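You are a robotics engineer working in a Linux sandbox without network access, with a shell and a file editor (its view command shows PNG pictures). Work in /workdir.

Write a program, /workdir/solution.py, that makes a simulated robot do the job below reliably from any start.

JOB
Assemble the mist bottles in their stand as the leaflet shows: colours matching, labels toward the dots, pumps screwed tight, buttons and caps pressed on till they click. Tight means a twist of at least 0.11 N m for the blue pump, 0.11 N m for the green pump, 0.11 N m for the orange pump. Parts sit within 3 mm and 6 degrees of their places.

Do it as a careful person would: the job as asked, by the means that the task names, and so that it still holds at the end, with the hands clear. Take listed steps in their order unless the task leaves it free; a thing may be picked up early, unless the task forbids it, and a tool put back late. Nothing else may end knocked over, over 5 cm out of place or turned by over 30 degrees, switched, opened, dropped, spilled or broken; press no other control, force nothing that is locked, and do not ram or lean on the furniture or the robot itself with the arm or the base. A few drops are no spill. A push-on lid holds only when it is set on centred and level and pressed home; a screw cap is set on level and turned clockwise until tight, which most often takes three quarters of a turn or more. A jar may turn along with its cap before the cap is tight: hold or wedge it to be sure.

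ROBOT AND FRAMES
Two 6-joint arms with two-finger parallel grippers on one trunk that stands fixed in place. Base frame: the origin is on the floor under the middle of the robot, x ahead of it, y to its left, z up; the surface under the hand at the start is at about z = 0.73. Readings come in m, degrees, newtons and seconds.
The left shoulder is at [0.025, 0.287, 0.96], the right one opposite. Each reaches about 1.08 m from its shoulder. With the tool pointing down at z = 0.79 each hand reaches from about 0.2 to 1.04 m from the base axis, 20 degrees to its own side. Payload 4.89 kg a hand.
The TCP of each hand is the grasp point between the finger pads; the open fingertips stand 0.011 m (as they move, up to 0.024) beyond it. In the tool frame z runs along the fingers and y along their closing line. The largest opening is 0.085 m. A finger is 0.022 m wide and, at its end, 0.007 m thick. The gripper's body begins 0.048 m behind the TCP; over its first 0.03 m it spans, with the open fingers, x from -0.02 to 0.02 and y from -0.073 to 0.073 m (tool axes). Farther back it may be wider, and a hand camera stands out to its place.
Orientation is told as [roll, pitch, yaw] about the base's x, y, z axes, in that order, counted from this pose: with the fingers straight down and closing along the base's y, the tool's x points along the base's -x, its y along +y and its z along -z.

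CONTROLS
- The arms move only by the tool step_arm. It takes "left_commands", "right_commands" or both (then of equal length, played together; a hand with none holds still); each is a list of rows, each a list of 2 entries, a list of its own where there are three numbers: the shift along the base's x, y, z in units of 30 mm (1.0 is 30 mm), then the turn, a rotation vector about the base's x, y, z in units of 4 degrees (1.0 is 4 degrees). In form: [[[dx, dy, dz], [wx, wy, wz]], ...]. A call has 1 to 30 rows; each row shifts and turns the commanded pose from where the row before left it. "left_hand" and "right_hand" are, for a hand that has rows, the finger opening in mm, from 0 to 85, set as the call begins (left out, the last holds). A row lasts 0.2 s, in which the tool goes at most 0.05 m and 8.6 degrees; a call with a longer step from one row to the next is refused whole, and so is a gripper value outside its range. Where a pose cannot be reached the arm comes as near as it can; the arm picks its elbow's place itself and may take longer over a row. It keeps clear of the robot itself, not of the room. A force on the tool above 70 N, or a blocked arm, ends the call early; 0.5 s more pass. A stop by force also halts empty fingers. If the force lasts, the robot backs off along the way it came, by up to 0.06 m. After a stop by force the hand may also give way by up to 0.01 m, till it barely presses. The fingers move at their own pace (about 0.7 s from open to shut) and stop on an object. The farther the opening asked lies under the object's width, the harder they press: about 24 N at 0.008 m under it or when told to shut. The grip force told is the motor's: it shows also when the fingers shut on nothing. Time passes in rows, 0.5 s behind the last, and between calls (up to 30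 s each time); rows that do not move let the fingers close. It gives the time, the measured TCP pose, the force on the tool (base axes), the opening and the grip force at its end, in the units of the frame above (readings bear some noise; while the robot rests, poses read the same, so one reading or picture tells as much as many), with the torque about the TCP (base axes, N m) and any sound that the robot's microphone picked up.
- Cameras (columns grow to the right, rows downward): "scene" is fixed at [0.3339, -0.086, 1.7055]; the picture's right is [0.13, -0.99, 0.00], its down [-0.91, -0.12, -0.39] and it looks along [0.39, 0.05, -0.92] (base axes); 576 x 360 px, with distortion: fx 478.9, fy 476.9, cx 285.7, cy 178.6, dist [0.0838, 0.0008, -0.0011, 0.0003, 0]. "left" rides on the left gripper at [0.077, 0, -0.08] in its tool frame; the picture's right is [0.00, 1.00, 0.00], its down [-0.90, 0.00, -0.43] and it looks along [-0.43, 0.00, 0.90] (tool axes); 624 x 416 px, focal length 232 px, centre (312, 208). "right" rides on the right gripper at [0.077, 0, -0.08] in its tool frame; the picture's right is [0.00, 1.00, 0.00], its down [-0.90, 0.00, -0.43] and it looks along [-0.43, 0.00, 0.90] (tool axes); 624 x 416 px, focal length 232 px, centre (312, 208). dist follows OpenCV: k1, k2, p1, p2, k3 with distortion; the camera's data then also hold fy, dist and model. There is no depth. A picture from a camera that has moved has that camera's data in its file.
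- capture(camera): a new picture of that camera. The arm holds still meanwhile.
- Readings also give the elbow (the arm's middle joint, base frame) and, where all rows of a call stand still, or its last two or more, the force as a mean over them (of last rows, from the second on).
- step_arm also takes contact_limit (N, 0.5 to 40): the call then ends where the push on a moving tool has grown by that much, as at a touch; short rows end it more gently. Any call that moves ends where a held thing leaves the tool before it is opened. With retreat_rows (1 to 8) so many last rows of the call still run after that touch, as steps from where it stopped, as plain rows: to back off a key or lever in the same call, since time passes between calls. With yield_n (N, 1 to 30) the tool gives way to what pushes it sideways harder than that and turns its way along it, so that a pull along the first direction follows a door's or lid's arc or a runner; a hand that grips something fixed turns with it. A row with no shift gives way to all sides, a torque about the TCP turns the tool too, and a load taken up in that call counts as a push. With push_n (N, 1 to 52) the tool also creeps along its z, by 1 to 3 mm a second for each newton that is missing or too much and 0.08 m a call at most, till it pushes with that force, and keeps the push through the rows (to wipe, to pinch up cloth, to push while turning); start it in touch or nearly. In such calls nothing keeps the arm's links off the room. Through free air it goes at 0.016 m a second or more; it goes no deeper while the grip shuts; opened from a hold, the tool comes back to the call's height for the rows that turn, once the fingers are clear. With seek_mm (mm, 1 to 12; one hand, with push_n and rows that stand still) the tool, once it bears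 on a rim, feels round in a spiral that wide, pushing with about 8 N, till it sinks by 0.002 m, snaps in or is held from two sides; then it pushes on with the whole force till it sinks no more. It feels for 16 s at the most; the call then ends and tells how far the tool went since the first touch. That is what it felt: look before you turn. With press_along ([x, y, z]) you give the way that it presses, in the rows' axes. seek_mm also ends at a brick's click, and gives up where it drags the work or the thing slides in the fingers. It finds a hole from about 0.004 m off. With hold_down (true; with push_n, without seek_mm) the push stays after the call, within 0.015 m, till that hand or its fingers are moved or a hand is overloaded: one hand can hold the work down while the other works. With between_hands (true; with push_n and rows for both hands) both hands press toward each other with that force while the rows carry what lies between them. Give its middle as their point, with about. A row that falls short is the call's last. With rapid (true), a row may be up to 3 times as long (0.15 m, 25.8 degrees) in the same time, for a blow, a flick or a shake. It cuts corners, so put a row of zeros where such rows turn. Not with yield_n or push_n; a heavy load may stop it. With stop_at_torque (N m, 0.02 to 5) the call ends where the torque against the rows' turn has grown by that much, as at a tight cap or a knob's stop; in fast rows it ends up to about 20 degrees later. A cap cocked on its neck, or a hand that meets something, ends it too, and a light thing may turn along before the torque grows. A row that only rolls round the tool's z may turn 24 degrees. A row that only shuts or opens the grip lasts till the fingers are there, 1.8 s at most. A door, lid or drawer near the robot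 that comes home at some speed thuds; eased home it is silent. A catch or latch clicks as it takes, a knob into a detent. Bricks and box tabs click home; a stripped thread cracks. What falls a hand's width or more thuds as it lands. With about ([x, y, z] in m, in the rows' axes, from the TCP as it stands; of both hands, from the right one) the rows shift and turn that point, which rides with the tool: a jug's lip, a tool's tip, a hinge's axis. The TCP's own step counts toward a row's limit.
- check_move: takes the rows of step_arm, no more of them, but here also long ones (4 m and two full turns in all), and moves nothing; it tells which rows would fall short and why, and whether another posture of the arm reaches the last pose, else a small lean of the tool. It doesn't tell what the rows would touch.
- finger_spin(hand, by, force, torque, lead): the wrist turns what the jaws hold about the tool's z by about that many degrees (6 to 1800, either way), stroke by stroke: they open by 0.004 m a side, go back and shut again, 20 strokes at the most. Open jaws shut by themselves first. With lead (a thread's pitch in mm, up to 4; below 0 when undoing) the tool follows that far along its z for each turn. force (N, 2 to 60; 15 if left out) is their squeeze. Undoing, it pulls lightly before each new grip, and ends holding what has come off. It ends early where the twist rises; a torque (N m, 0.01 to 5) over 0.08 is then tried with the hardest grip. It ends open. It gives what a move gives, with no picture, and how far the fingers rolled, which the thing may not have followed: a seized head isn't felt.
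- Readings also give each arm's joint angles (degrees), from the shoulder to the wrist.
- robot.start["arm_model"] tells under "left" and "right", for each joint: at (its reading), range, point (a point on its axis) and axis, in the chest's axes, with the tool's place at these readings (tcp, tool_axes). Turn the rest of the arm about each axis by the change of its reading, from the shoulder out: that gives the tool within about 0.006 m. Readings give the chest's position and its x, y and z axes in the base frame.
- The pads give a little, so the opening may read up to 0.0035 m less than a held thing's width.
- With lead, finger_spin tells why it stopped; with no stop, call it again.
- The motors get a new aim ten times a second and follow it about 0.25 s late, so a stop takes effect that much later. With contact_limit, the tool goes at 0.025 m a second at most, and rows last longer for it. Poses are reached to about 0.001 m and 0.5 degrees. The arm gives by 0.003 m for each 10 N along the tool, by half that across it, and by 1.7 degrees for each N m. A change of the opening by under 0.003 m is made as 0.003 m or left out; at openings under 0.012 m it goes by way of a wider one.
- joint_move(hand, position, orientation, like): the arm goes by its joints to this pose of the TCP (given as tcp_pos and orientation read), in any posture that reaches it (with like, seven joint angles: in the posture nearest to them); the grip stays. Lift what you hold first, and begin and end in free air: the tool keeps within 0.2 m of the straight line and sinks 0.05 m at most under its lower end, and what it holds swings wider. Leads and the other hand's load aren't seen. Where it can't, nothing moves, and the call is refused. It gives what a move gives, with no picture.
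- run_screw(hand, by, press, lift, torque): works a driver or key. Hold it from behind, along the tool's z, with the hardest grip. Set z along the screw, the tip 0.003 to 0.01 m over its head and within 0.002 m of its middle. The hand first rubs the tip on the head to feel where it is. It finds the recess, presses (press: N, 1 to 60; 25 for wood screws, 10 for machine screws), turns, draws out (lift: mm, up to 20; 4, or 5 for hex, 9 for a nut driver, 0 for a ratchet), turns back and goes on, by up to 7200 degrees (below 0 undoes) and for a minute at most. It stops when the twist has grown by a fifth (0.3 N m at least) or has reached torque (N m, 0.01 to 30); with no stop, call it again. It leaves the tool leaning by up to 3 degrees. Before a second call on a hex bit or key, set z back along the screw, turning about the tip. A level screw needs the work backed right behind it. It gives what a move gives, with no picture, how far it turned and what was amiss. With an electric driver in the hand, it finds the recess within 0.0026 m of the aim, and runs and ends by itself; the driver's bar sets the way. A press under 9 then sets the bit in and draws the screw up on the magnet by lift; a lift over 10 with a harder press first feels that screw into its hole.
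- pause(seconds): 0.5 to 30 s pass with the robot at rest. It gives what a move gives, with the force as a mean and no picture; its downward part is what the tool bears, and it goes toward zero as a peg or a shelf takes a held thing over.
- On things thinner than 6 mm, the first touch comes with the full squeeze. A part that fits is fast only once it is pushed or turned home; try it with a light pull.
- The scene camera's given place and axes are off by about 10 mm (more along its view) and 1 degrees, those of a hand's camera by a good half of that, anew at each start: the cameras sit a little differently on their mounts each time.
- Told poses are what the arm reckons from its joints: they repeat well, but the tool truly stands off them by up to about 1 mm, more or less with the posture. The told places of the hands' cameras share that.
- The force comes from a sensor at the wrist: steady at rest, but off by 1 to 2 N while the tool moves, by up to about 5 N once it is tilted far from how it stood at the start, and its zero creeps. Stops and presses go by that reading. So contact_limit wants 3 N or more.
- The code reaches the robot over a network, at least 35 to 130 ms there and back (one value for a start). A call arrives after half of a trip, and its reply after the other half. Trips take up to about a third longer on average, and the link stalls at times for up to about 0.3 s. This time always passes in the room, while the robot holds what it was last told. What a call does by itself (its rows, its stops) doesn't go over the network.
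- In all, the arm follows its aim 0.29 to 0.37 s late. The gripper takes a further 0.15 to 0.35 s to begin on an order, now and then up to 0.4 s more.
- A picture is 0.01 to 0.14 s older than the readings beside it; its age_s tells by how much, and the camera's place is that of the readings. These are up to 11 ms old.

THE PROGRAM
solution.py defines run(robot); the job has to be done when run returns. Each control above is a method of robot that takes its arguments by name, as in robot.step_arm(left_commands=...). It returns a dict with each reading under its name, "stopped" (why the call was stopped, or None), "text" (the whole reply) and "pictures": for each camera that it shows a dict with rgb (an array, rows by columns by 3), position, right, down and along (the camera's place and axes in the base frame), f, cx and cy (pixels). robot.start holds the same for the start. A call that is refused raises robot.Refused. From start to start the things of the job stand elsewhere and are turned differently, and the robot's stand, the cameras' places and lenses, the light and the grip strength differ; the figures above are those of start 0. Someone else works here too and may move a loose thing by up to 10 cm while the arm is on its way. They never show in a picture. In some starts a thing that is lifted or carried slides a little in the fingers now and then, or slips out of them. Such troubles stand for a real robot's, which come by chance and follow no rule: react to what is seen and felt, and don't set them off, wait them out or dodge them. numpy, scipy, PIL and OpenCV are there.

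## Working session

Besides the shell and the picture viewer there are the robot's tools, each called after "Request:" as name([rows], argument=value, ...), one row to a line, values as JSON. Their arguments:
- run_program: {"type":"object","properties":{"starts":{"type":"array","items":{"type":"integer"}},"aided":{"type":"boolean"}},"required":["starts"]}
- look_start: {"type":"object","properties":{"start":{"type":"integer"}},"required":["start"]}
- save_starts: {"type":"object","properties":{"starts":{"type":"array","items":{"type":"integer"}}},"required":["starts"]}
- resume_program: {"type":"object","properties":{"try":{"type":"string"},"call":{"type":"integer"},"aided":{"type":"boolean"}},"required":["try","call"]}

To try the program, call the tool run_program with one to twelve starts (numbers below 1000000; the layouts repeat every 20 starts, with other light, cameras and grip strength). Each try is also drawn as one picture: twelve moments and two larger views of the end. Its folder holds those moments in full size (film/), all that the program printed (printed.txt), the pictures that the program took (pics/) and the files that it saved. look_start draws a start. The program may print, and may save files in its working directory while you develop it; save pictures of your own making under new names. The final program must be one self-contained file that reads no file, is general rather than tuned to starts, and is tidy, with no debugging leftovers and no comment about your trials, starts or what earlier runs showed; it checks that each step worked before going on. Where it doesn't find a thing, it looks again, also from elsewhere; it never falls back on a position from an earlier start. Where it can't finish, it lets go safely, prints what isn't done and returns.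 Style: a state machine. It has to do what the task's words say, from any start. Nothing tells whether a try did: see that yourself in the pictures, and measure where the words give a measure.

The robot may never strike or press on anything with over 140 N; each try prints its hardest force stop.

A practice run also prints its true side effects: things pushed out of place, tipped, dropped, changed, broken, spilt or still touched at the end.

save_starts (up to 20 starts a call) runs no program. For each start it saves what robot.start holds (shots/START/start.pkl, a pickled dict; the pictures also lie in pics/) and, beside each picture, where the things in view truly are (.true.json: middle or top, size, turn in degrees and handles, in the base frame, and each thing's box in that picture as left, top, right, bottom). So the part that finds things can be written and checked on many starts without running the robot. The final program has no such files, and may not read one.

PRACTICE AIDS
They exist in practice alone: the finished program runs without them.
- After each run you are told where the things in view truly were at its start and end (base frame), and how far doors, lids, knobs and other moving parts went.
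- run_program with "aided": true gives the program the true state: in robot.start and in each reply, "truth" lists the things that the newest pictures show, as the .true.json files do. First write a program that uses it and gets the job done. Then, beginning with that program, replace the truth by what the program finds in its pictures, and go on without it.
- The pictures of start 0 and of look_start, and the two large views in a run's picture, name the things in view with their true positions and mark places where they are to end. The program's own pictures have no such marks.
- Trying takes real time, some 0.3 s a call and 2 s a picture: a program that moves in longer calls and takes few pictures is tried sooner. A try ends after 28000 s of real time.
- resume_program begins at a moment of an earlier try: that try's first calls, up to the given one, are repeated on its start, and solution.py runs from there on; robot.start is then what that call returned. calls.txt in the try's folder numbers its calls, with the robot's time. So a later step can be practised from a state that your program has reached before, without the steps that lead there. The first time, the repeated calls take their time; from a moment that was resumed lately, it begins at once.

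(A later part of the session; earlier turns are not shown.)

View /tmp/both.png

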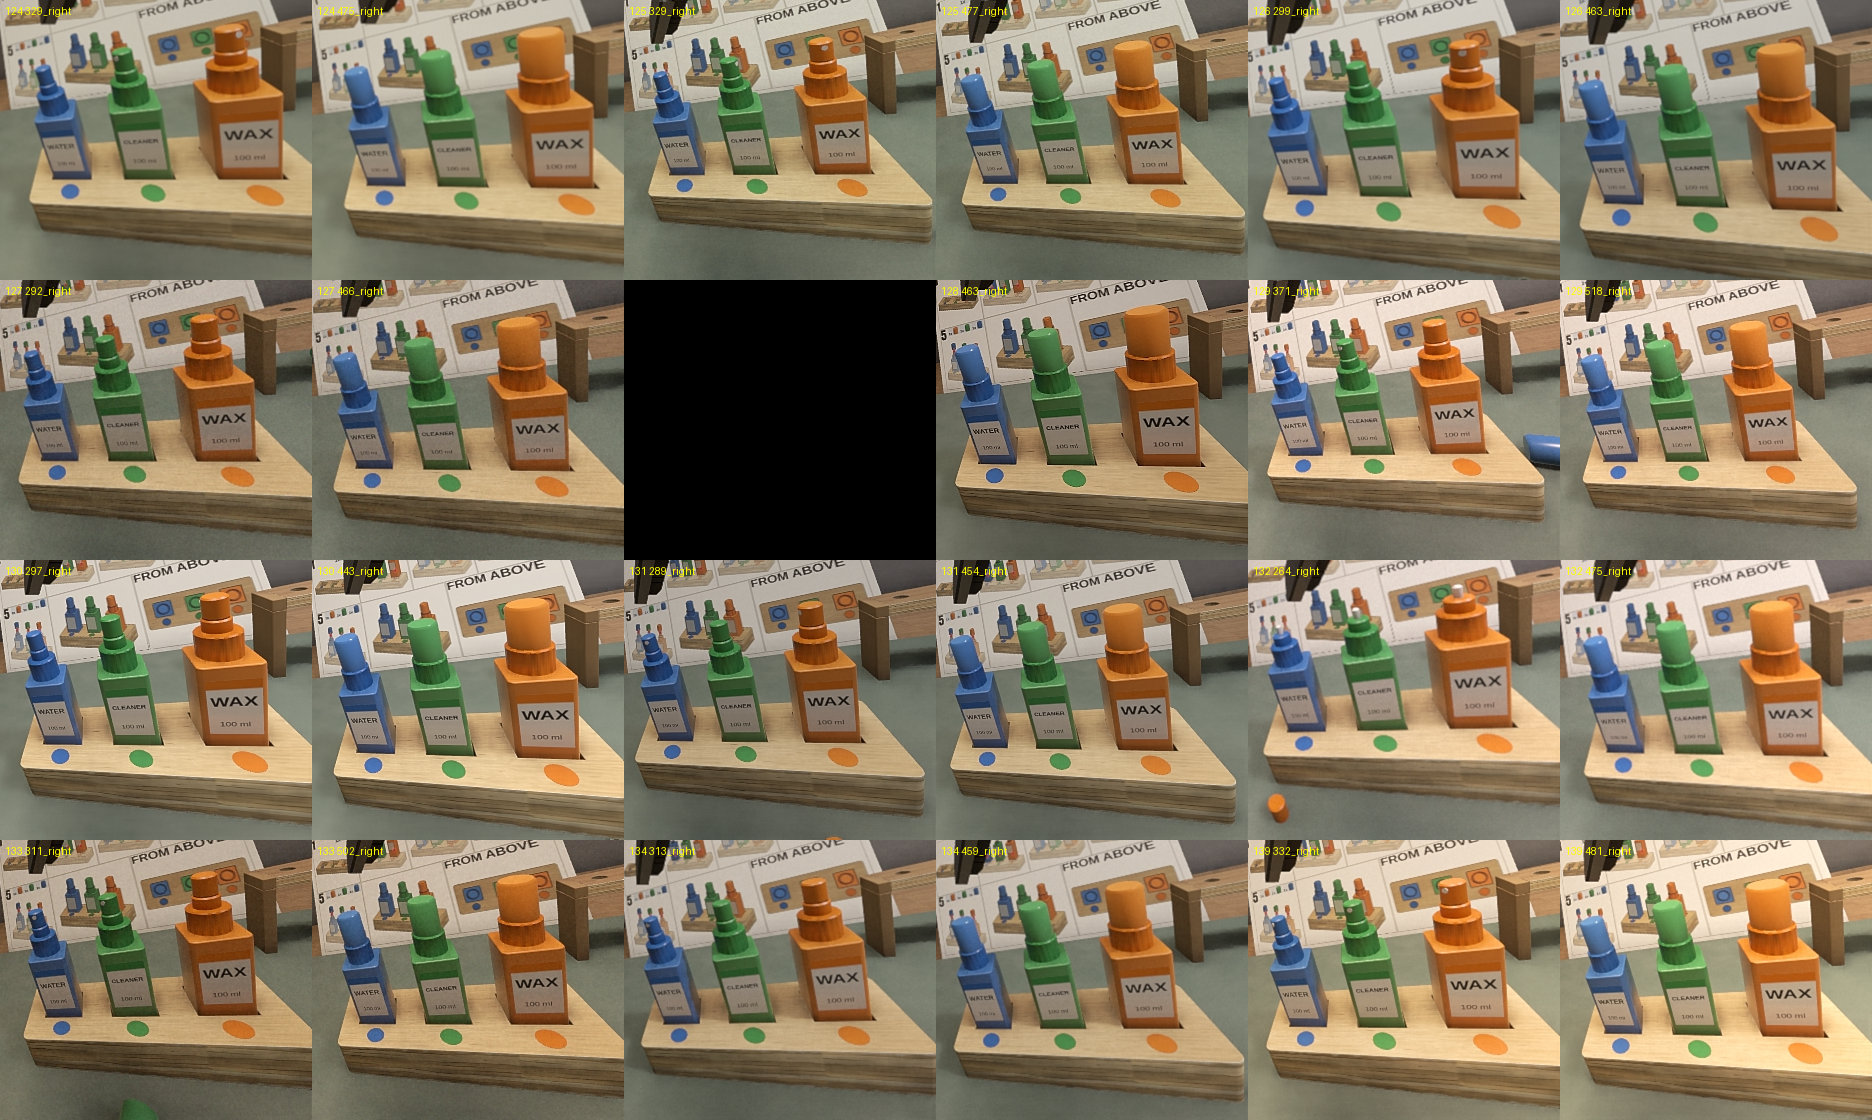

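Request:
run_program(starts=[135,136,137,138,140,141,142,143,144,146,147,149], aided=false)

```text
start 135: the program ran to its end; ended at 987 s after 398 calls; force stops 0; side effects: none; picture: runs/038_start135/film.png
truly, at the start (base frame, m): blue mist bottle middle [0.648, 0.216, 0.795], turned -84.0 degrees; green mist bottle middle [0.837, 0.115, 0.795], turned 55.0 degrees; orange mist bottle middle [0.728, 0.203, 0.795], turned 111.0 degrees; blue pump middle [0.8, -0.33, 0.807], turned -90.0 degrees; blue spray button middle [0.567, -0.098, 0.749], turned 161.0 degrees; blue dust cap middle [0.629, -0.176, 0.753], turned 177.0 degrees; green pump middle [0.8, -0.22, 0.807], turned -90.0 degrees; green spray button middle [0.667, -0.21, 0.749], turned 85.0 degrees; green dust cap middle [0.41, -0.058, 0.741], turned 169.0 degrees; orange pump middle [0.8, -0.275, 0.807], turned -90.0 degrees; orange spray button middle [0.658, -0.242, 0.749], turned 100.0 degrees; orange dust cap middle [0.657, -0.28, 0.753], turned -122.0 degrees; bottle stand middle [0.669, -0.05, 0.76], turned -90.0 degrees; mist bottle board middle [0.715, -0.05, 0.78], turned -90.0 degrees
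truly, at the end (base frame, m): blue mist bottle middle [0.677, 0.011, 0.803], turned -90.0 degrees; green mist bottle middle [0.676, -0.05, 0.803], turned -91.0 degrees; orange mist bottle middle [0.676, -0.113, 0.803], turned -91.0 degrees; blue pump middle [0.677, 0.011, 0.82], turned -65.0 degrees; blue spray button middle [0.677, 0.011, 0.877], turned 159.0 degrees; blue dust cap middle [0.677, 0.011, 0.875], turned -49.0 degrees; green pump middle [0.676, -0.05, 0.82], turned -129.0 degrees; green dust cap middle [0.676, -0.05, 0.875], turned 152.0 degrees; orange pump middle [0.676, -0.113, 0.82], turned -32.0 degrees; orange spray button middle [0.676, -0.113, 0.877], turned 47.0 degrees; orange dust cap middle [0.676, -0.113, 0.875], turned -62.0 degrees
The green cap may have moved.
The green cap is not where it was seen.
All three bottles are assembled.

start 136: the program ran to its end; ended at 1136 s after 472 calls; force stops 0; side effects: none; picture: runs/038_start136/film.png
truly, at the start (base frame, m): blue mist bottle middle [0.605, 0.215, 0.795], turned -126.0 degrees; green mist bottle middle [0.706, -0.038, 0.795], turned 72.0 degrees; orange mist bottle middle [0.767, 0.263, 0.795], turned 158.0 degrees; blue pump middle [0.75, -0.33, 0.807], turned -90.0 degrees; blue spray button middle [0.813, -0.408, 0.739], turned 72.0 degrees; blue dust cap middle [0.547, -0.252, 0.753], turned -176.0 degrees; green pump middle [0.75, -0.22, 0.807], turned -90.0 degrees; green spray button middle [0.506, -0.135, 0.749], turned -58.0 degrees; green dust cap middle [0.527, -0.19, 0.753], turned 177.0 degrees; orange pump middle [0.75, -0.275, 0.807], turned -90.0 degrees; orange spray button middle [0.508, -0.221, 0.749], turned -175.0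 degrees; orange dust cap middle [0.79, -0.315, 0.753], turned -44.0 degrees; bottle stand middle [0.619, -0.05, 0.76], turned -90.0 degrees; mist bottle board middle [0.665, -0.05, 0.78], turned -90.0 degrees
truly, at the end (base frame, m): blue mist bottle middle [0.626, 0.011, 0.803], turned -89.0 degrees; green mist bottle middle [0.626, -0.051, 0.803], turned -89.0 degrees; orange mist bottle middle [0.626, -0.113, 0.803], turned -90.0 degrees; blue pump middle [0.626, 0.011, 0.82], turned -78.0 degrees; blue dust cap middle [0.626, 0.011, 0.875], turned 177.0 degrees; green pump middle [0.626, -0.051, 0.82], turned -38.0 degrees; green spray button middle [0.626, -0.051, 0.877], turned -58.0 degrees; green dust cap middle [0.626, -0.051, 0.875], turned -158.0 degrees; orange pump middle [0.626, -0.113, 0.82], turned -23.0 degrees; orange spray button middle [0.626, -0.113, 0.877], turned 107.0 degrees; orange dust cap middle [0.626, -0.113, 0.875], turned 7.0 degrees
All three bottles are assembled.

start 137: the program ran to its end; ended at 984 s after 411 calls; force stops 0; side effects: none; picture: runs/038_start137/film.png
truly, at the start (base frame, m): blue mist bottle middle [0.709, 0.273, 0.795], turned 67.0 degrees; green mist bottle middle [0.681, 0.179, 0.795], turned 147.0 degrees; orange mist bottle middle [0.456, 0.234, 0.795], turned -35.0 degrees; blue pump middle [0.7, -0.28, 0.807], turned -90.0 degrees; blue spray button middle [0.518, -0.245, 0.749], turned 91.0 degrees; blue dust cap middle [0.461, 0.144, 0.753], turned 137.0 degrees; green pump middle [0.7, -0.17, 0.807], turned -90.0 degrees; green spray button middle [0.52, -0.339, 0.737], turned 33.0 degrees; green dust cap middle [0.5, -0.171, 0.753], turned 157.0 degrees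; orange pump middle [0.7, -0.225, 0.807], turned -90.0 degrees; orange spray button middle [0.764, -0.229, 0.749], turned -72.0 degrees; orange dust cap middle [0.472, -0.29, 0.753], turned 140.0 degrees; bottle stand middle [0.569, 0.0, 0.76], turned -90.0 degrees; mist bottle board middle [0.615, 0.0, 0.78], turned -90.0 degrees; mist bottle leaflet middle [0.883, 0.0, 0.863], turned -90.0 degrees; light switch rocker middle [0.985, -0.1, 1.193], turned to 7.0 degrees (shut -7.0, open 7.0)
truly, at the end (base frame, m): blue mist bottle middle [0.576, 0.062, 0.803], turned -91.0 degrees; green mist bottle middle [0.576, 0.0, 0.803], turned -91.0 degrees; orange mist bottle middle [0.576, -0.062, 0.803], turned -91.0 degrees; blue pump middle [0.576, 0.062, 0.82], turned -84.0 degrees; blue spray button middle [0.576, 0.062, 0.877], turned 103.0 degrees; blue dust cap middle [0.576, 0.062, 0.875], turned 10.0 degrees; green pump middle [0.576, 0.0, 0.82], turned -128.0 degrees; green spray button middle [0.576, 0.0, 0.877], turned 41.0 degrees; green dust cap middle [0.576, 0.0, 0.875], turned -165.0 degrees; orange pump middle [0.576, -0.062, 0.82], turned -125.0 degrees; orange spray button middle [0.576, -0.062, 0.877], turned -68.0 degrees; orange dust cap middle [0.576, -0.062, 0.875], turned -28.0 degrees
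truly, parts that move: light switch rocker turns from -7 (shut) to 7 (open) degrees: 7 at the start, 7 to 7 on the way, 7 at the end
The green button has slid in the fingers.
All three bottles are assembled.

start 138: the program ran to its end; ended at 1079 s after 441 calls; force stops 0; side effects: none; picture: runs/038_start138/film.png
truly, at the start (base frame, m): blue mist bottle middle [0.574, 0.278, 0.795], turned 9.0 degrees; green mist bottle middle [0.683, 0.014, 0.795], turned -2.0 degrees; orange mist bottle middle [0.478, 0.261, 0.795], turned 9.0 degrees; blue pump middle [0.7, -0.28, 0.807], turned -90.0 degrees; blue spray button middle [0.477, -0.074, 0.749], turned -122.0 degrees; blue dust cap middle [0.756, -0.225, 0.753], turned 140.0 degrees; green pump middle [0.7, -0.17, 0.807], turned -90.0 degrees; green spray button middle [0.544, -0.2, 0.749], turned -124.0 degrees; green dust cap middle [0.661, -0.313, 0.753], turned 149.0 degrees; orange pump middle [0.7, -0.225, 0.807], turned -90.0 degrees; orange spray button middle [0.49, -0.35, 0.737], turned -177.0 degrees; orange dust cap middle [0.555, -0.317, 0.753], turned 174.0 degrees; bottle stand middle [0.569, 0.0, 0.76], turned -90.0 degrees; mist bottle board middle [0.615, 0.0, 0.78], turned -90.0 degrees
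truly, at the end (base frame, m): blue mist bottle middle [0.575, 0.062, 0.803], turned -89.0 degrees; green mist bottle middle [0.575, 0.0, 0.803], turned -91.0 degrees; orange mist bottle middle [0.576, -0.062, 0.803], turned -91.0 degrees; blue pump middle [0.575, 0.062, 0.82], turned -72.0 degrees; blue spray button middle [0.575, 0.062, 0.877], turned -130.0 degrees; blue dust cap middle [0.575, 0.062, 0.875], turned -168.0 degrees; green pump middle [0.575, 0.0, 0.82], turned -128.0 degrees; green spray button middle [0.575, 0.0, 0.877], turned -111.0 degrees; green dust cap middle [0.575, 0.0, 0.875], turned -133.0 degrees; orange pump middle [0.576, -0.062, 0.82], turned -125.0 degrees; orange spray button middle [0.576, -0.062, 0.877], turned 86.0 degrees; orange dust cap middle [0.576, -0.062, 0.875], turned 161.0 degrees
truly, parts that move: light switch rocker turns from -7 (shut) to 7 (open) degrees: 7 at the start, 7 to 7 on the way, 7 at the end
SET_DOWN: the right arm was stopped: stopped in row 16 (right hand): the held thing left the tool; the commanded pose is now the measured one
The blue cap has slipped out of the fingers.
All three bottles are assembled.

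start 140: the program ran to its end; ended at 1036 s after 414 calls; force stops 0; side effects: none; picture: runs/038_start140/film.png
truly, at the start (base frame, m): blue mist bottle middle [0.744, 0.267, 0.795], turned 159.0 degrees; green mist bottle middle [0.85, 0.142, 0.795], turned -95.0 degrees; orange mist bottle middle [0.826, 0.228, 0.795], turned -68.0 degrees; blue pump middle [0.8, -0.28, 0.807], turned -90.0 degrees; blue spray button middle [0.595, -0.036, 0.749], turned 77.0 degrees; blue dust cap middle [0.56, -0.362, 0.741], turned -92.0 degrees; green pump middle [0.8, -0.17, 0.807], turned -90.0 degrees; green spray button middle [0.873, -0.325, 0.749], turned -97.0 degrees; green dust cap middle [0.585, -0.255, 0.753], turned 88.0 degrees; orange pump middle [0.8, -0.225, 0.807], turned -90.0 degrees; orange spray button middle [0.635, -0.288, 0.749], turned -135.0 degrees; orange dust cap middle [0.728, -0.289, 0.753], turned 173.0 degrees; bottle stand middle [0.669, 0.0, 0.76], turned -90.0 degrees; mist bottle board middle [0.715, 0.0, 0.78], turned -90.0 degrees
truly, at the end (base frame, m): blue mist bottle middle [0.677, 0.061, 0.803], turned -90.0 degrees; green mist bottle middle [0.677, 0.0, 0.803], turned -89.0 degrees; orange mist bottle middle [0.676, -0.062, 0.803], turned -91.0 degrees; blue pump middle [0.677, 0.061, 0.82], turned -71.0 degrees; blue spray button middle [0.677, 0.061, 0.877], turned 73.0 degrees; blue dust cap middle [0.677, 0.061, 0.875], turned -111.0 degrees; green pump middle [0.677, 0.0, 0.82], turned -130.0 degrees; green dust cap middle [0.677, 0.0, 0.875], turned -38.0 degrees; orange pump middle [0.676, -0.062, 0.82], turned -132.0 degrees; orange spray button middle [0.676, -0.062, 0.877],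 turned -113.0 degrees; orange dust cap middle [0.676, -0.062, 0.875], turned -159.0 degrees
All three bottles are assembled.

start 141: the program ran to its end; ended at 1067 s after 452 calls; force stops 0; side effects: none; picture: runs/038_start141/film.png
truly, at the start (base frame, m): blue mist bottle middle [0.711, 0.275, 0.795], turned 116.0 degrees; green mist bottle middle [0.716, -0.094, 0.795], turned -163.0 degrees; orange mist bottle middle [0.468, 0.026, 0.795], turned -73.0 degrees; blue pump middle [0.7, -0.28, 0.807], turned -90.0 degrees; blue spray button middle [0.672, -0.315, 0.749], turned -32.0 degrees; blue dust cap middle [0.554, -0.142, 0.753], turned -97.0 degrees; green pump middle [0.7, -0.17, 0.807], turned -90.0 degrees; green spray button middle [0.528, -0.196, 0.749], turned 111.0 degrees; green dust cap middle [0.657, -0.264, 0.753], turned 143.0 degrees; orange pump middle [0.7, -0.225, 0.807], turned -90.0 degrees; orange spray button middle [0.505, 0.114, 0.749], turned -39.0 degrees; orange dust cap middle [0.404, -0.075, 0.741], turned 1.0 degrees; bottle stand middle [0.569, 0.0, 0.76], turned -90.0 degrees; mist bottle board middle [0.615, 0.0, 0.78], turned -90.0 degrees
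truly, at the end (base frame, m): blue mist bottle middle [0.576, 0.062, 0.803], turned -91.0 degrees; green mist bottle middle [0.576, 0.0, 0.803], turned -89.0 degrees; orange mist bottle middle [0.576, -0.062, 0.803], turned -91.0 degrees; blue pump middle [0.576, 0.062, 0.82], turned -81.0 degrees; blue spray button middle [0.576, 0.062, 0.877], turned -50.0 degrees; blue dust cap middle [0.576, 0.062, 0.875], turned 179.0 degrees; green pump middle [0.576, 0.0, 0.82], turned -129.0 degrees; green spray button middle [0.576, 0.0, 0.877], turned 111.0 degrees; green dust cap middle [0.576, 0.0, 0.875], turned 152.0 degrees; orange pump middle [0.576, -0.062, 0.82], turned -130.0 degrees; orange spray button middle [0.576, -0.062, 0.877], turned 12.0 degrees; orange dust cap middle [0.576, -0.062, 0.875], turned -153.0 degrees
The blue button has slid in the fingers.
All three bottles are assembled.

start 142: the program ran to its end; ended at 1091 s after 445 calls; force stops 0; side effects: none; picture: runs/038_start142/film.png
truly, at the start (base frame, m): blue mist bottle middle [0.591, 0.242, 0.795], turned 121.0 degrees; green mist bottle middle [0.671, 0.141, 0.795], turned 125.0 degrees; orange mist bottle middle [0.727, 0.199, 0.795], turned 92.0 degrees; blue pump middle [0.7, -0.33, 0.807], turned -90.0 degrees; blue spray button middle [0.463, -0.151, 0.749], turned 176.0 degrees; blue dust cap middle [0.507, -0.233, 0.753], turned -123.0 degrees; green pump middle [0.7, -0.22, 0.807], turned -90.0 degrees; green spray button middle [0.425, -0.331, 0.737], turned -169.0 degrees; green dust cap middle [0.578, -0.376, 0.753], turned 160.0 degrees; orange pump middle [0.7, -0.275, 0.807], turned -90.0 degrees; orange dust cap middle [0.762,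 -0.291, 0.753], turned -176.0 degrees; bottle stand middle [0.569, -0.05, 0.76], turned -90.0 degrees; mist bottle board middle [0.615, -0.05, 0.78], turned -90.0 degrees
truly, at the end (base frame, m): blue mist bottle middle [0.576, 0.012, 0.803], turned -90.0 degrees; green mist bottle middle [0.576, -0.05, 0.803], turned -90.0 degrees; orange mist bottle middle [0.576, -0.113, 0.803], turned -89.0 degrees; blue pump middle [0.576, 0.012, 0.82], turned -78.0 degrees; blue spray button middle [0.576, 0.012, 0.877], turned -178.0 degrees; blue dust cap middle [0.576, 0.012, 0.875], turned -93.0 degrees; green pump middle [0.576, -0.05, 0.82], turned -119.0 degrees; green dust cap middle [0.576, -0.05, 0.875], turned -143.0 degrees; orange pump middle [0.576, -0.113, 0.82], turned -112.0 degrees; orange dust cap middle [0.576, -0.113, 0.875], turned -27.0 degrees
All three bottles are assembled.

start 143: the program ran to its end; ended at 1078 s after 421 calls; force stops 0; side effects: none; picture: runs/038_start143/film.png
truly, at the start (base frame, m): blue mist bottle middle [0.664, 0.358, 0.795], turned -133.0 degrees; green mist bottle middle [0.737, 0.123, 0.795], turned 38.0 degrees; orange mist bottle middle [0.738, 0.314, 0.795], turned 137.0 degrees; blue pump middle [0.75, -0.23, 0.807], turned -90.0 degrees; blue spray button middle [0.816, -0.231, 0.749], turned 46.0 degrees; blue dust cap middle [0.599, -0.254, 0.753], turned 161.0 degrees; green pump middle [0.75, -0.12, 0.807], turned -90.0 degrees; green spray button middle [0.492, -0.085, 0.737], turned -43.0 degrees; green dust cap middle [0.487, -0.138, 0.744], turned -168.0 degrees; orange pump middle [0.75, -0.175, 0.807], turned -90.0 degrees; orange spray button middle [0.536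, 0.212, 0.749], turned -70.0 degrees; orange dust cap middle [0.513, -0.175, 0.753], turned 120.0 degrees; bottle stand middle [0.619, 0.05, 0.76], turned -90.0 degrees; mist bottle board middle [0.665, 0.05, 0.78], turned -90.0 degrees; mist bottle leaflet middle [0.933, 0.05, 0.863], turned -90.0 degrees
truly, at the end (base frame, m): blue mist bottle middle [0.626, 0.112, 0.803], turned -89.0 degrees; green mist bottle middle [0.626, 0.051, 0.803], turned -90.0 degrees; orange mist bottle middle [0.626, -0.012, 0.803], turned -89.0 degrees; blue pump middle [0.626, 0.112, 0.82], turned -82.0 degrees; blue dust cap middle [0.626, 0.112, 0.875], turned -61.0 degrees; green pump middle [0.626, 0.051, 0.82], turned -132.0 degrees; green spray button middle [0.626, 0.051, 0.877], turned -26.0 degrees; green dust cap middle [0.626, 0.051, 0.875], turned 138.0 degrees; orange pump middle [0.626, -0.012, 0.82], turned -118.0 degrees; orange spray button middle [0.626, -0.012, 0.877], turned -78.0 degrees; orange dust cap middle [0.626, -0.012, 0.875], turned -13.0 degrees
All three bottles are assembled.

start 144: the program ran to its end; ended at 1057 s after 433 calls; force stops 0; side effects: none; picture: runs/038_start144/film.png
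truly, at the start (base frame, m): blue mist bottle middle [0.566, 0.279, 0.795], turned 167.0 degrees; green mist bottle middle [0.755, 0.165, 0.795], turned -21.0 degrees; orange mist bottle middle [0.412, 0.244, 0.747], turned 83.0 degrees; blue pump middle [0.75, -0.23, 0.807], turned -90.0 degrees; blue spray button middle [0.598, -0.253, 0.749], turned 171.0 degrees; blue dust cap middle [0.539, -0.255, 0.753], turned -112.0 degrees; green pump middle [0.75, -0.12, 0.807], turned -90.0 degrees; green spray button middle [0.625, -0.087, 0.749], turned -67.0 degrees; green dust cap middle [0.711, -0.309, 0.744], turned -101.0 degrees; orange pump middle [0.75, -0.175, 0.807], turned -90.0 degrees; orange spray button middle [0.515, -0.115, 0.749], turned -71.0 degrees; orange dust cap middle [0.689, -0.184, 0.753], turned -105.0 degrees; bottle stand middle [0.619, 0.05, 0.76], turned -90.0 degrees; mist bottle board middle [0.665, 0.05, 0.78], turned -90.0 degrees; mist bottle leaflet middle [0.933, 0.05, 0.863], turned -90.0 degrees
truly, at the end (base frame, m): blue mist bottle middle [0.626, 0.113, 0.803], turned -89.0 degrees; green mist bottle middle [0.626, 0.05, 0.803], turned -88.0 degrees; orange mist bottle middle [0.626, -0.012, 0.803], turned -88.0 degrees; blue pump middle [0.626, 0.113, 0.82], turned -86.0 degrees; blue spray button middle [0.626, 0.113, 0.877], turned -173.0 degrees; blue dust cap middle [0.626, 0.113, 0.875], turned -154.0 degrees; green pump middle [0.626, 0.05, 0.82], turned -118.0 degrees; green spray button middle [0.626, 0.05, 0.877], turned -140.0 degrees; green dust cap middle [0.626, 0.05, 0.875], turned -84.0 degrees; orange pump middle [0.626, -0.012, 0.82], turned -129.0 degrees; orange spray button middle [0.626, -0.012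, 0.877], turned -73.0 degrees; orange dust cap middle [0.626, -0.012, 0.875], turned -106.0 degrees
truly, parts that move: light switch rocker turns from -7 (shut) to 7 (open) degrees: 7 at the start, 7 to 7 on the way, 7 at the end
The green cap has slid in the fingers.
All three bottles are assembled.

start 146: the program ran to its end; ended at 1124 s after 440 calls; force stops 0; side effects: none; picture: runs/038_start146/film.png
truly, at the start (base frame, m): blue mist bottle middle [0.732, 0.247, 0.795], turned 178.0 degrees; green mist bottle middle [0.794, 0.15, 0.795], turned 84.0 degrees; orange mist bottle middle [0.524, -0.021, 0.795], turned -136.0 degrees; blue pump middle [0.75, -0.33, 0.807], turned -90.0 degrees; blue spray button middle [0.513, -0.342, 0.749], turned 77.0 degrees; blue dust cap middle [0.51, -0.13, 0.753], turned -113.0 degrees; green pump middle [0.75, -0.22, 0.807], turned -90.0 degrees; green spray button middle [0.583, -0.186, 0.749], turned 57.0 degrees; green dust cap middle [0.791, -0.408, 0.744], turned -84.0 degrees; orange pump middle [0.75, -0.275, 0.807], turned -90.0 degrees; orange spray button middle [0.593, -0.247, 0.749], turned -130.0 degrees; orange dust cap middle [0.671, -0.308, 0.753], turned 128.0 degrees; bottle stand middle [0.619, -0.05, 0.76], turned -90.0 degrees; mist bottle board middle [0.665, -0.05, 0.78], turned -90.0 degrees
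truly, at the end (base frame, m): blue mist bottle middle [0.626, 0.012, 0.803], turned -91.0 degrees; green mist bottle middle [0.626, -0.05, 0.803], turned -89.0 degrees; orange mist bottle middle [0.626, -0.113, 0.803], turned -89.0 degrees; blue pump middle [0.626, 0.012, 0.82], turned -72.0 degrees; blue dust cap middle [0.626, 0.012, 0.875], turned -165.0 degrees; green pump middle [0.626, -0.05, 0.82], turned -120.0 degrees; green spray button middle [0.626, -0.05, 0.877], turned 74.0 degrees; green dust cap middle [0.626, -0.05, 0.875], turned -148.0 degrees; orange pump middle [0.626, -0.113, 0.82], turned -116.0 degrees; orange spray button middle [0.626, -0.113, 0.877], turned -120.0 degrees; orange dust cap middle [0.626, -0.113, 0.875], turned -153.0 degrees
truly, parts that move: light switch rocker turns from -7 (shut) to 7 (open) degrees: 7 at the start, 7 to 7 on the way, 7 at the end
The green button is not where it was seen.
All three bottles are assembled.

start 147: the program ran to its end; ended at 1103 s after 443 calls; force stops 0; side effects: none; picture: runs/038_start147/film.png
truly, at the start (base frame, m): blue mist bottle middle [0.527, 0.31, 0.795], turned -4.0 degrees; green mist bottle middle [0.659, 0.261, 0.795], turned 46.0 degrees; orange mist bottle middle [0.565, 0.373, 0.795], turned 152.0 degrees; blue pump middle [0.75, -0.23, 0.807], turned -90.0 degrees; blue spray button middle [0.707, -0.177, 0.749], turned 124.0 degrees; blue dust cap middle [0.796, -0.221, 0.753], turned 114.0 degrees; green pump middle [0.75, -0.12, 0.807], turned -90.0 degrees; green spray button middle [0.534, 0.077, 0.749], turned 153.0 degrees; green dust cap middle [0.793, -0.18, 0.753], turned -79.0 degrees; orange pump middle [0.75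, -0.175, 0.807], turned -90.0 degrees; orange spray button middle [0.512, -0.1, 0.749], turned 12.0 degrees; orange dust cap middle [0.533, -0.221, 0.753], turned -48.0 degrees; bottle stand middle [0.619, 0.05, 0.76], turned -90.0 degrees; mist bottle board middle [0.665, 0.05, 0.78], turned -90.0 degrees
truly, at the end (base frame, m): blue mist bottle middle [0.625, 0.112, 0.803], turned -88.0 degrees; green mist bottle middle [0.626, 0.05, 0.803], turned -91.0 degrees; orange mist bottle middle [0.626, -0.012, 0.803], turned -89.0 degrees; blue pump middle [0.625, 0.112, 0.82], turned -83.0 degrees; blue spray button middle [0.625, 0.112, 0.877], turned 143.0 degrees; blue dust cap middle [0.625, 0.112, 0.875], turned -146.0 degrees; green pump middle [0.626, 0.05, 0.82], turned -127.0 degrees; green spray button middle [0.626, 0.05, 0.877], turned 165.0 degrees; green dust cap middle [0.626, 0.05, 0.875], turned 139.0 degrees; orange pump middle [0.626, -0.012, 0.82], turned -117.0 degrees; orange spray button middle [0.626, -0.012, 0.877], turned 0.0 degrees; orange dust cap middle [0.626, -0.012, 0.875], turned -66.0 degrees
The blue button is not where it was seen.
There is no room to take the green cap.
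There is no room to take the blue cap.
There is no room to take the green cap.
There is no room to take the blue cap.
PICK: the green cap is not in the hand
The green cap is not where it was seen.
All three bottles are assembled.

start 149: the program ran to its end; ended at 1155 s after 500 calls; force stops 0; side effects: none; picture: runs/038_start149/film.png
truly, at the start (base frame, m): blue mist bottle middle [0.656, 0.341, 0.795], turned -104.0 degrees; green mist bottle middle [0.731, -0.004, 0.795], turned -169.0 degrees; orange mist bottle middle [0.428, 0.18, 0.747], turned 101.0 degrees; blue pump middle [0.75, -0.23, 0.807], turned -90.0 degrees; blue spray button middle [0.515, -0.262, 0.749], turned 39.0 degrees; blue dust cap middle [0.635, -0.08, 0.753], turned 165.0 degrees; green pump middle [0.75, -0.12, 0.807], turned -90.0 degrees; green spray button middle [0.692, -0.301, 0.737], turned 147.0 degrees; green dust cap middle [0.84, -0.276, 0.746], turned 21.0 degrees; orange pump middle [0.75, -0.175, 0.807], turned -90.0 degrees; orange spray button middle [0.542, 0.07, 0.749], turned 143.0 degrees; orange dust cap middle [0.618, -0.237, 0.753], turned -130.0 degrees; bottle stand middle [0.619, 0.05, 0.76], turned -90.0 degrees; mist bottle board middle [0.665, 0.05, 0.78], turned -90.0 degrees; mist bottle leaflet middle [0.933, 0.05, 0.863], turned -90.0 degrees
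truly, at the end (base frame, m): blue mist bottle middle [0.626, 0.112, 0.803], turned -90.0 degrees; green mist bottle middle [0.626, 0.05, 0.803], turned -90.0 degrees; orange mist bottle middle [0.626, -0.012, 0.803], turned -89.0 degrees; blue pump middle [0.626, 0.112, 0.82], turned -87.0 degrees; blue spray button middle [0.626, 0.112, 0.877], turned 51.0 degrees; blue dust cap middle [0.626, 0.112, 0.875], turned -2.0 degrees; green pump middle [0.626, 0.05, 0.82], turned -133.0 degrees; green spray button middle [0.626, 0.05, 0.877], turned -130.0 degrees; green dust cap middle [0.626, 0.05, 0.875], turned -2.0 degrees; orange pump middle [0.626, -0.012, 0.82], turned -121.0 degrees; orange spray button middle [0.626, -0.012, 0.877], turned 127.0 degrees; orange dust cap middle [0.626, -0.012, 0.875], turned -61.0 degrees
The green button may have moved.
The green button is not where it was seen.
All three bottles are assembled.
```

```bash
cd /workdir/runs; ls | tail -5; cat /tmp/both.py; python /tmp/both.py 038; ls -la /tmp/both.png; wc -l /workdir/solution.py
```

```text
038_start143
038_start144
038_start146
038_start147
038_start149
import sys,glob,os,json
import numpy as np
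from PIL import Image, ImageDraw
run=sys.argv[1]
tiles=[]
for d in sorted(glob.glob(f'/workdir/runs/{run}_start*')):
    ps=sorted(glob.glob(d+'/pics/*.json'), key=lambda p:int(os.path.basename(p).split('_')[0]))
    ps=[p for p in ps if 'true' not in p]
    js=[json.load(open(p)) for p in ps]
    last=js[-1]
    m=[p for p,j in zip(ps,js) if np.linalg.norm(np.subtract(j['position'],last['position']))<0.06 and np.dot(j['along'],last['along'])>0.95]
    for p in ([None]+m)[-2:]:
        if p is None: tiles.append(Image.new('RGB',(312,280))); continue
        im=Image.open(p[:-5]+'.png').convert('RGB').rotate(180)
        im=im.crop((312,136,624,416)) if 'right' in p and last['along'][1]>0.2 else im.resize((312,208))
        ImageDraw.Draw(im).text((5,5),d[-3:]+' '+os.path.basename(p)[:-5],fill=(255,255,0))
        tiles.append(im)
out=Image.new('RGB',(312*6,280*4))
for i,t in enumerate(tiles): out.paste(t,((i%6)*312,(i//6)*280))
out.save('/tmp/both.png')
-rw-r--r-- 1 agent agent 2865905 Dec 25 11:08 /tmp/both.png
2039 /workdir/solution.py
```

View /tmp/both.png

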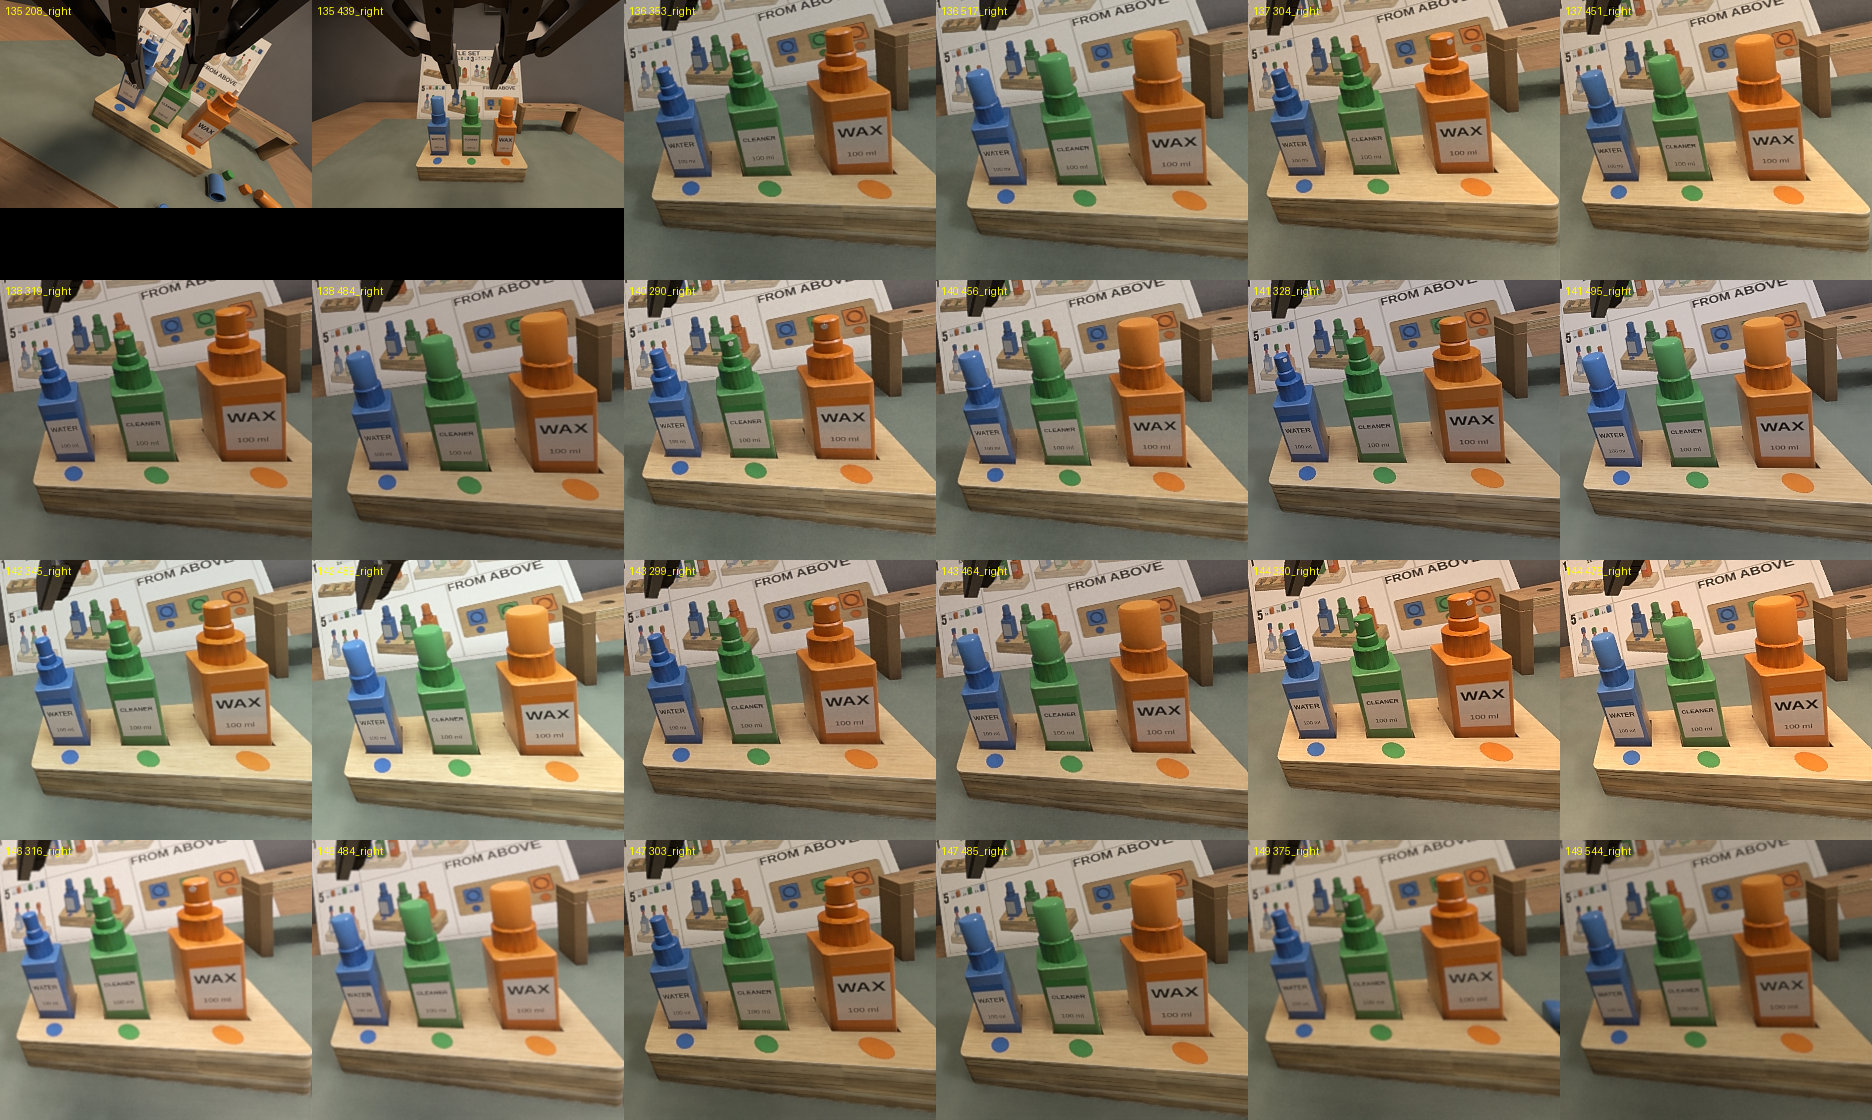

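```bash
cd /workdir/runs/038_start135; cat printed.txt; ls pics/*.png | sort -t/ -k2 -n | tr '\n' ' '; grep -n -i "click" calls.txt | head -20; head -5 calls.txt
```

```text
The green cap may have moved.
The green cap is not where it was seen.
All three bottles are assembled.
pics/000_left.png pics/000_right.png pics/000_scene.png pics/002_left.png pics/004_right.png pics/008_left.png pics/011_left.png pics/014_left.png pics/016_left.png pics/019_left.png pics/023_right.png pics/026_right.png pics/028_right.png pics/031_right.png pics/033_right.png pics/036_right.png pics/040_left.png pics/044_left.png pics/048_left.png pics/053_left.png pics/056_left.png pics/063_left.png pics/066_left.png pics/070_left.png pics/074_left.png pics/079_left.png pics/087_left.png pics/091_left.png pics/096_left.png pics/100_left.png pics/104_left.png pics/111_left.png pics/114_right.png pics/117_right.png pics/119_right.png pics/123_right.png pics/127_right.png pics/135_right.png pics/152_right.png pics/154_right.png pics/157_right.png pics/161_right.png pics/164_right.png pics/172_right.png pics/189_right.png pics/191_right.png pics/193_right.png pics/198_right.png pics/201_right.png pics/208_right.png pics/225_right.png pics/227_right.png pics/229_right.png pics/231_right.png pics/235_right.png pics/239_right.png pics/246_right.png pics/248_right.png pics/251_right.png pics/255_right.png pics/259_right.png pics/265_right.png pics/267_right.png pics/269_right.png pics/273_right.png pics/276_right.png pics/284_right.png pics/286_right.png pics/288_right.png pics/291_right.png pics/293_right.png pics/295_right.png pics/297_right.png pics/302_right.png pics/306_right.png pics/308_right.png pics/310_right.png pics/317_right.png pics/319_right.png pics/321_right.png pics/326_right.png pics/328_right.png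 pics/330_right.png pics/337_right.png pics/339_right.png pics/341_right.png pics/345_right.png pics/348_right.png pics/358_right.png pics/360_right.png pics/362_right.png pics/366_right.png pics/368_right.png pics/370_right.png pics/378_right.png pics/380_right.png pics/382_right.png pics/386_right.png pics/389_right.png pics/398_right.png pics/400_right.png pics/403_right.png pics/407_right.png pics/409_right.png pics/411_right.png pics/418_right.png pics/420_right.png pics/422_right.png pics/426_right.png pics/429_right.png pics/439_right.png 1 2.1 s step_arm
2 2.2 s capture
3 4.6 s step_arm
4 4.7 s capture
5 8.9 s step_arm
```

```bash
cd /workdir/runs/038_start135; python - <<'E'
from PIL import Image, ImageDraw
ns=[246,265,284,286,288,291,317,337,358,378,398,439]
out=Image.new('RGB',(624*3,416*4))
for i,n in enumerate(ns):
    im=Image.open(f'pics/{n}_right.png').convert('RGB').rotate(180)
    ImageDraw.Draw(im).text((5,5),str(n),fill=(255,255,0))
    out.paste(im,((i%3)*624,(i//3)*416))
out.save('/tmp/s135.png')
E
```

```text
(no output)
```

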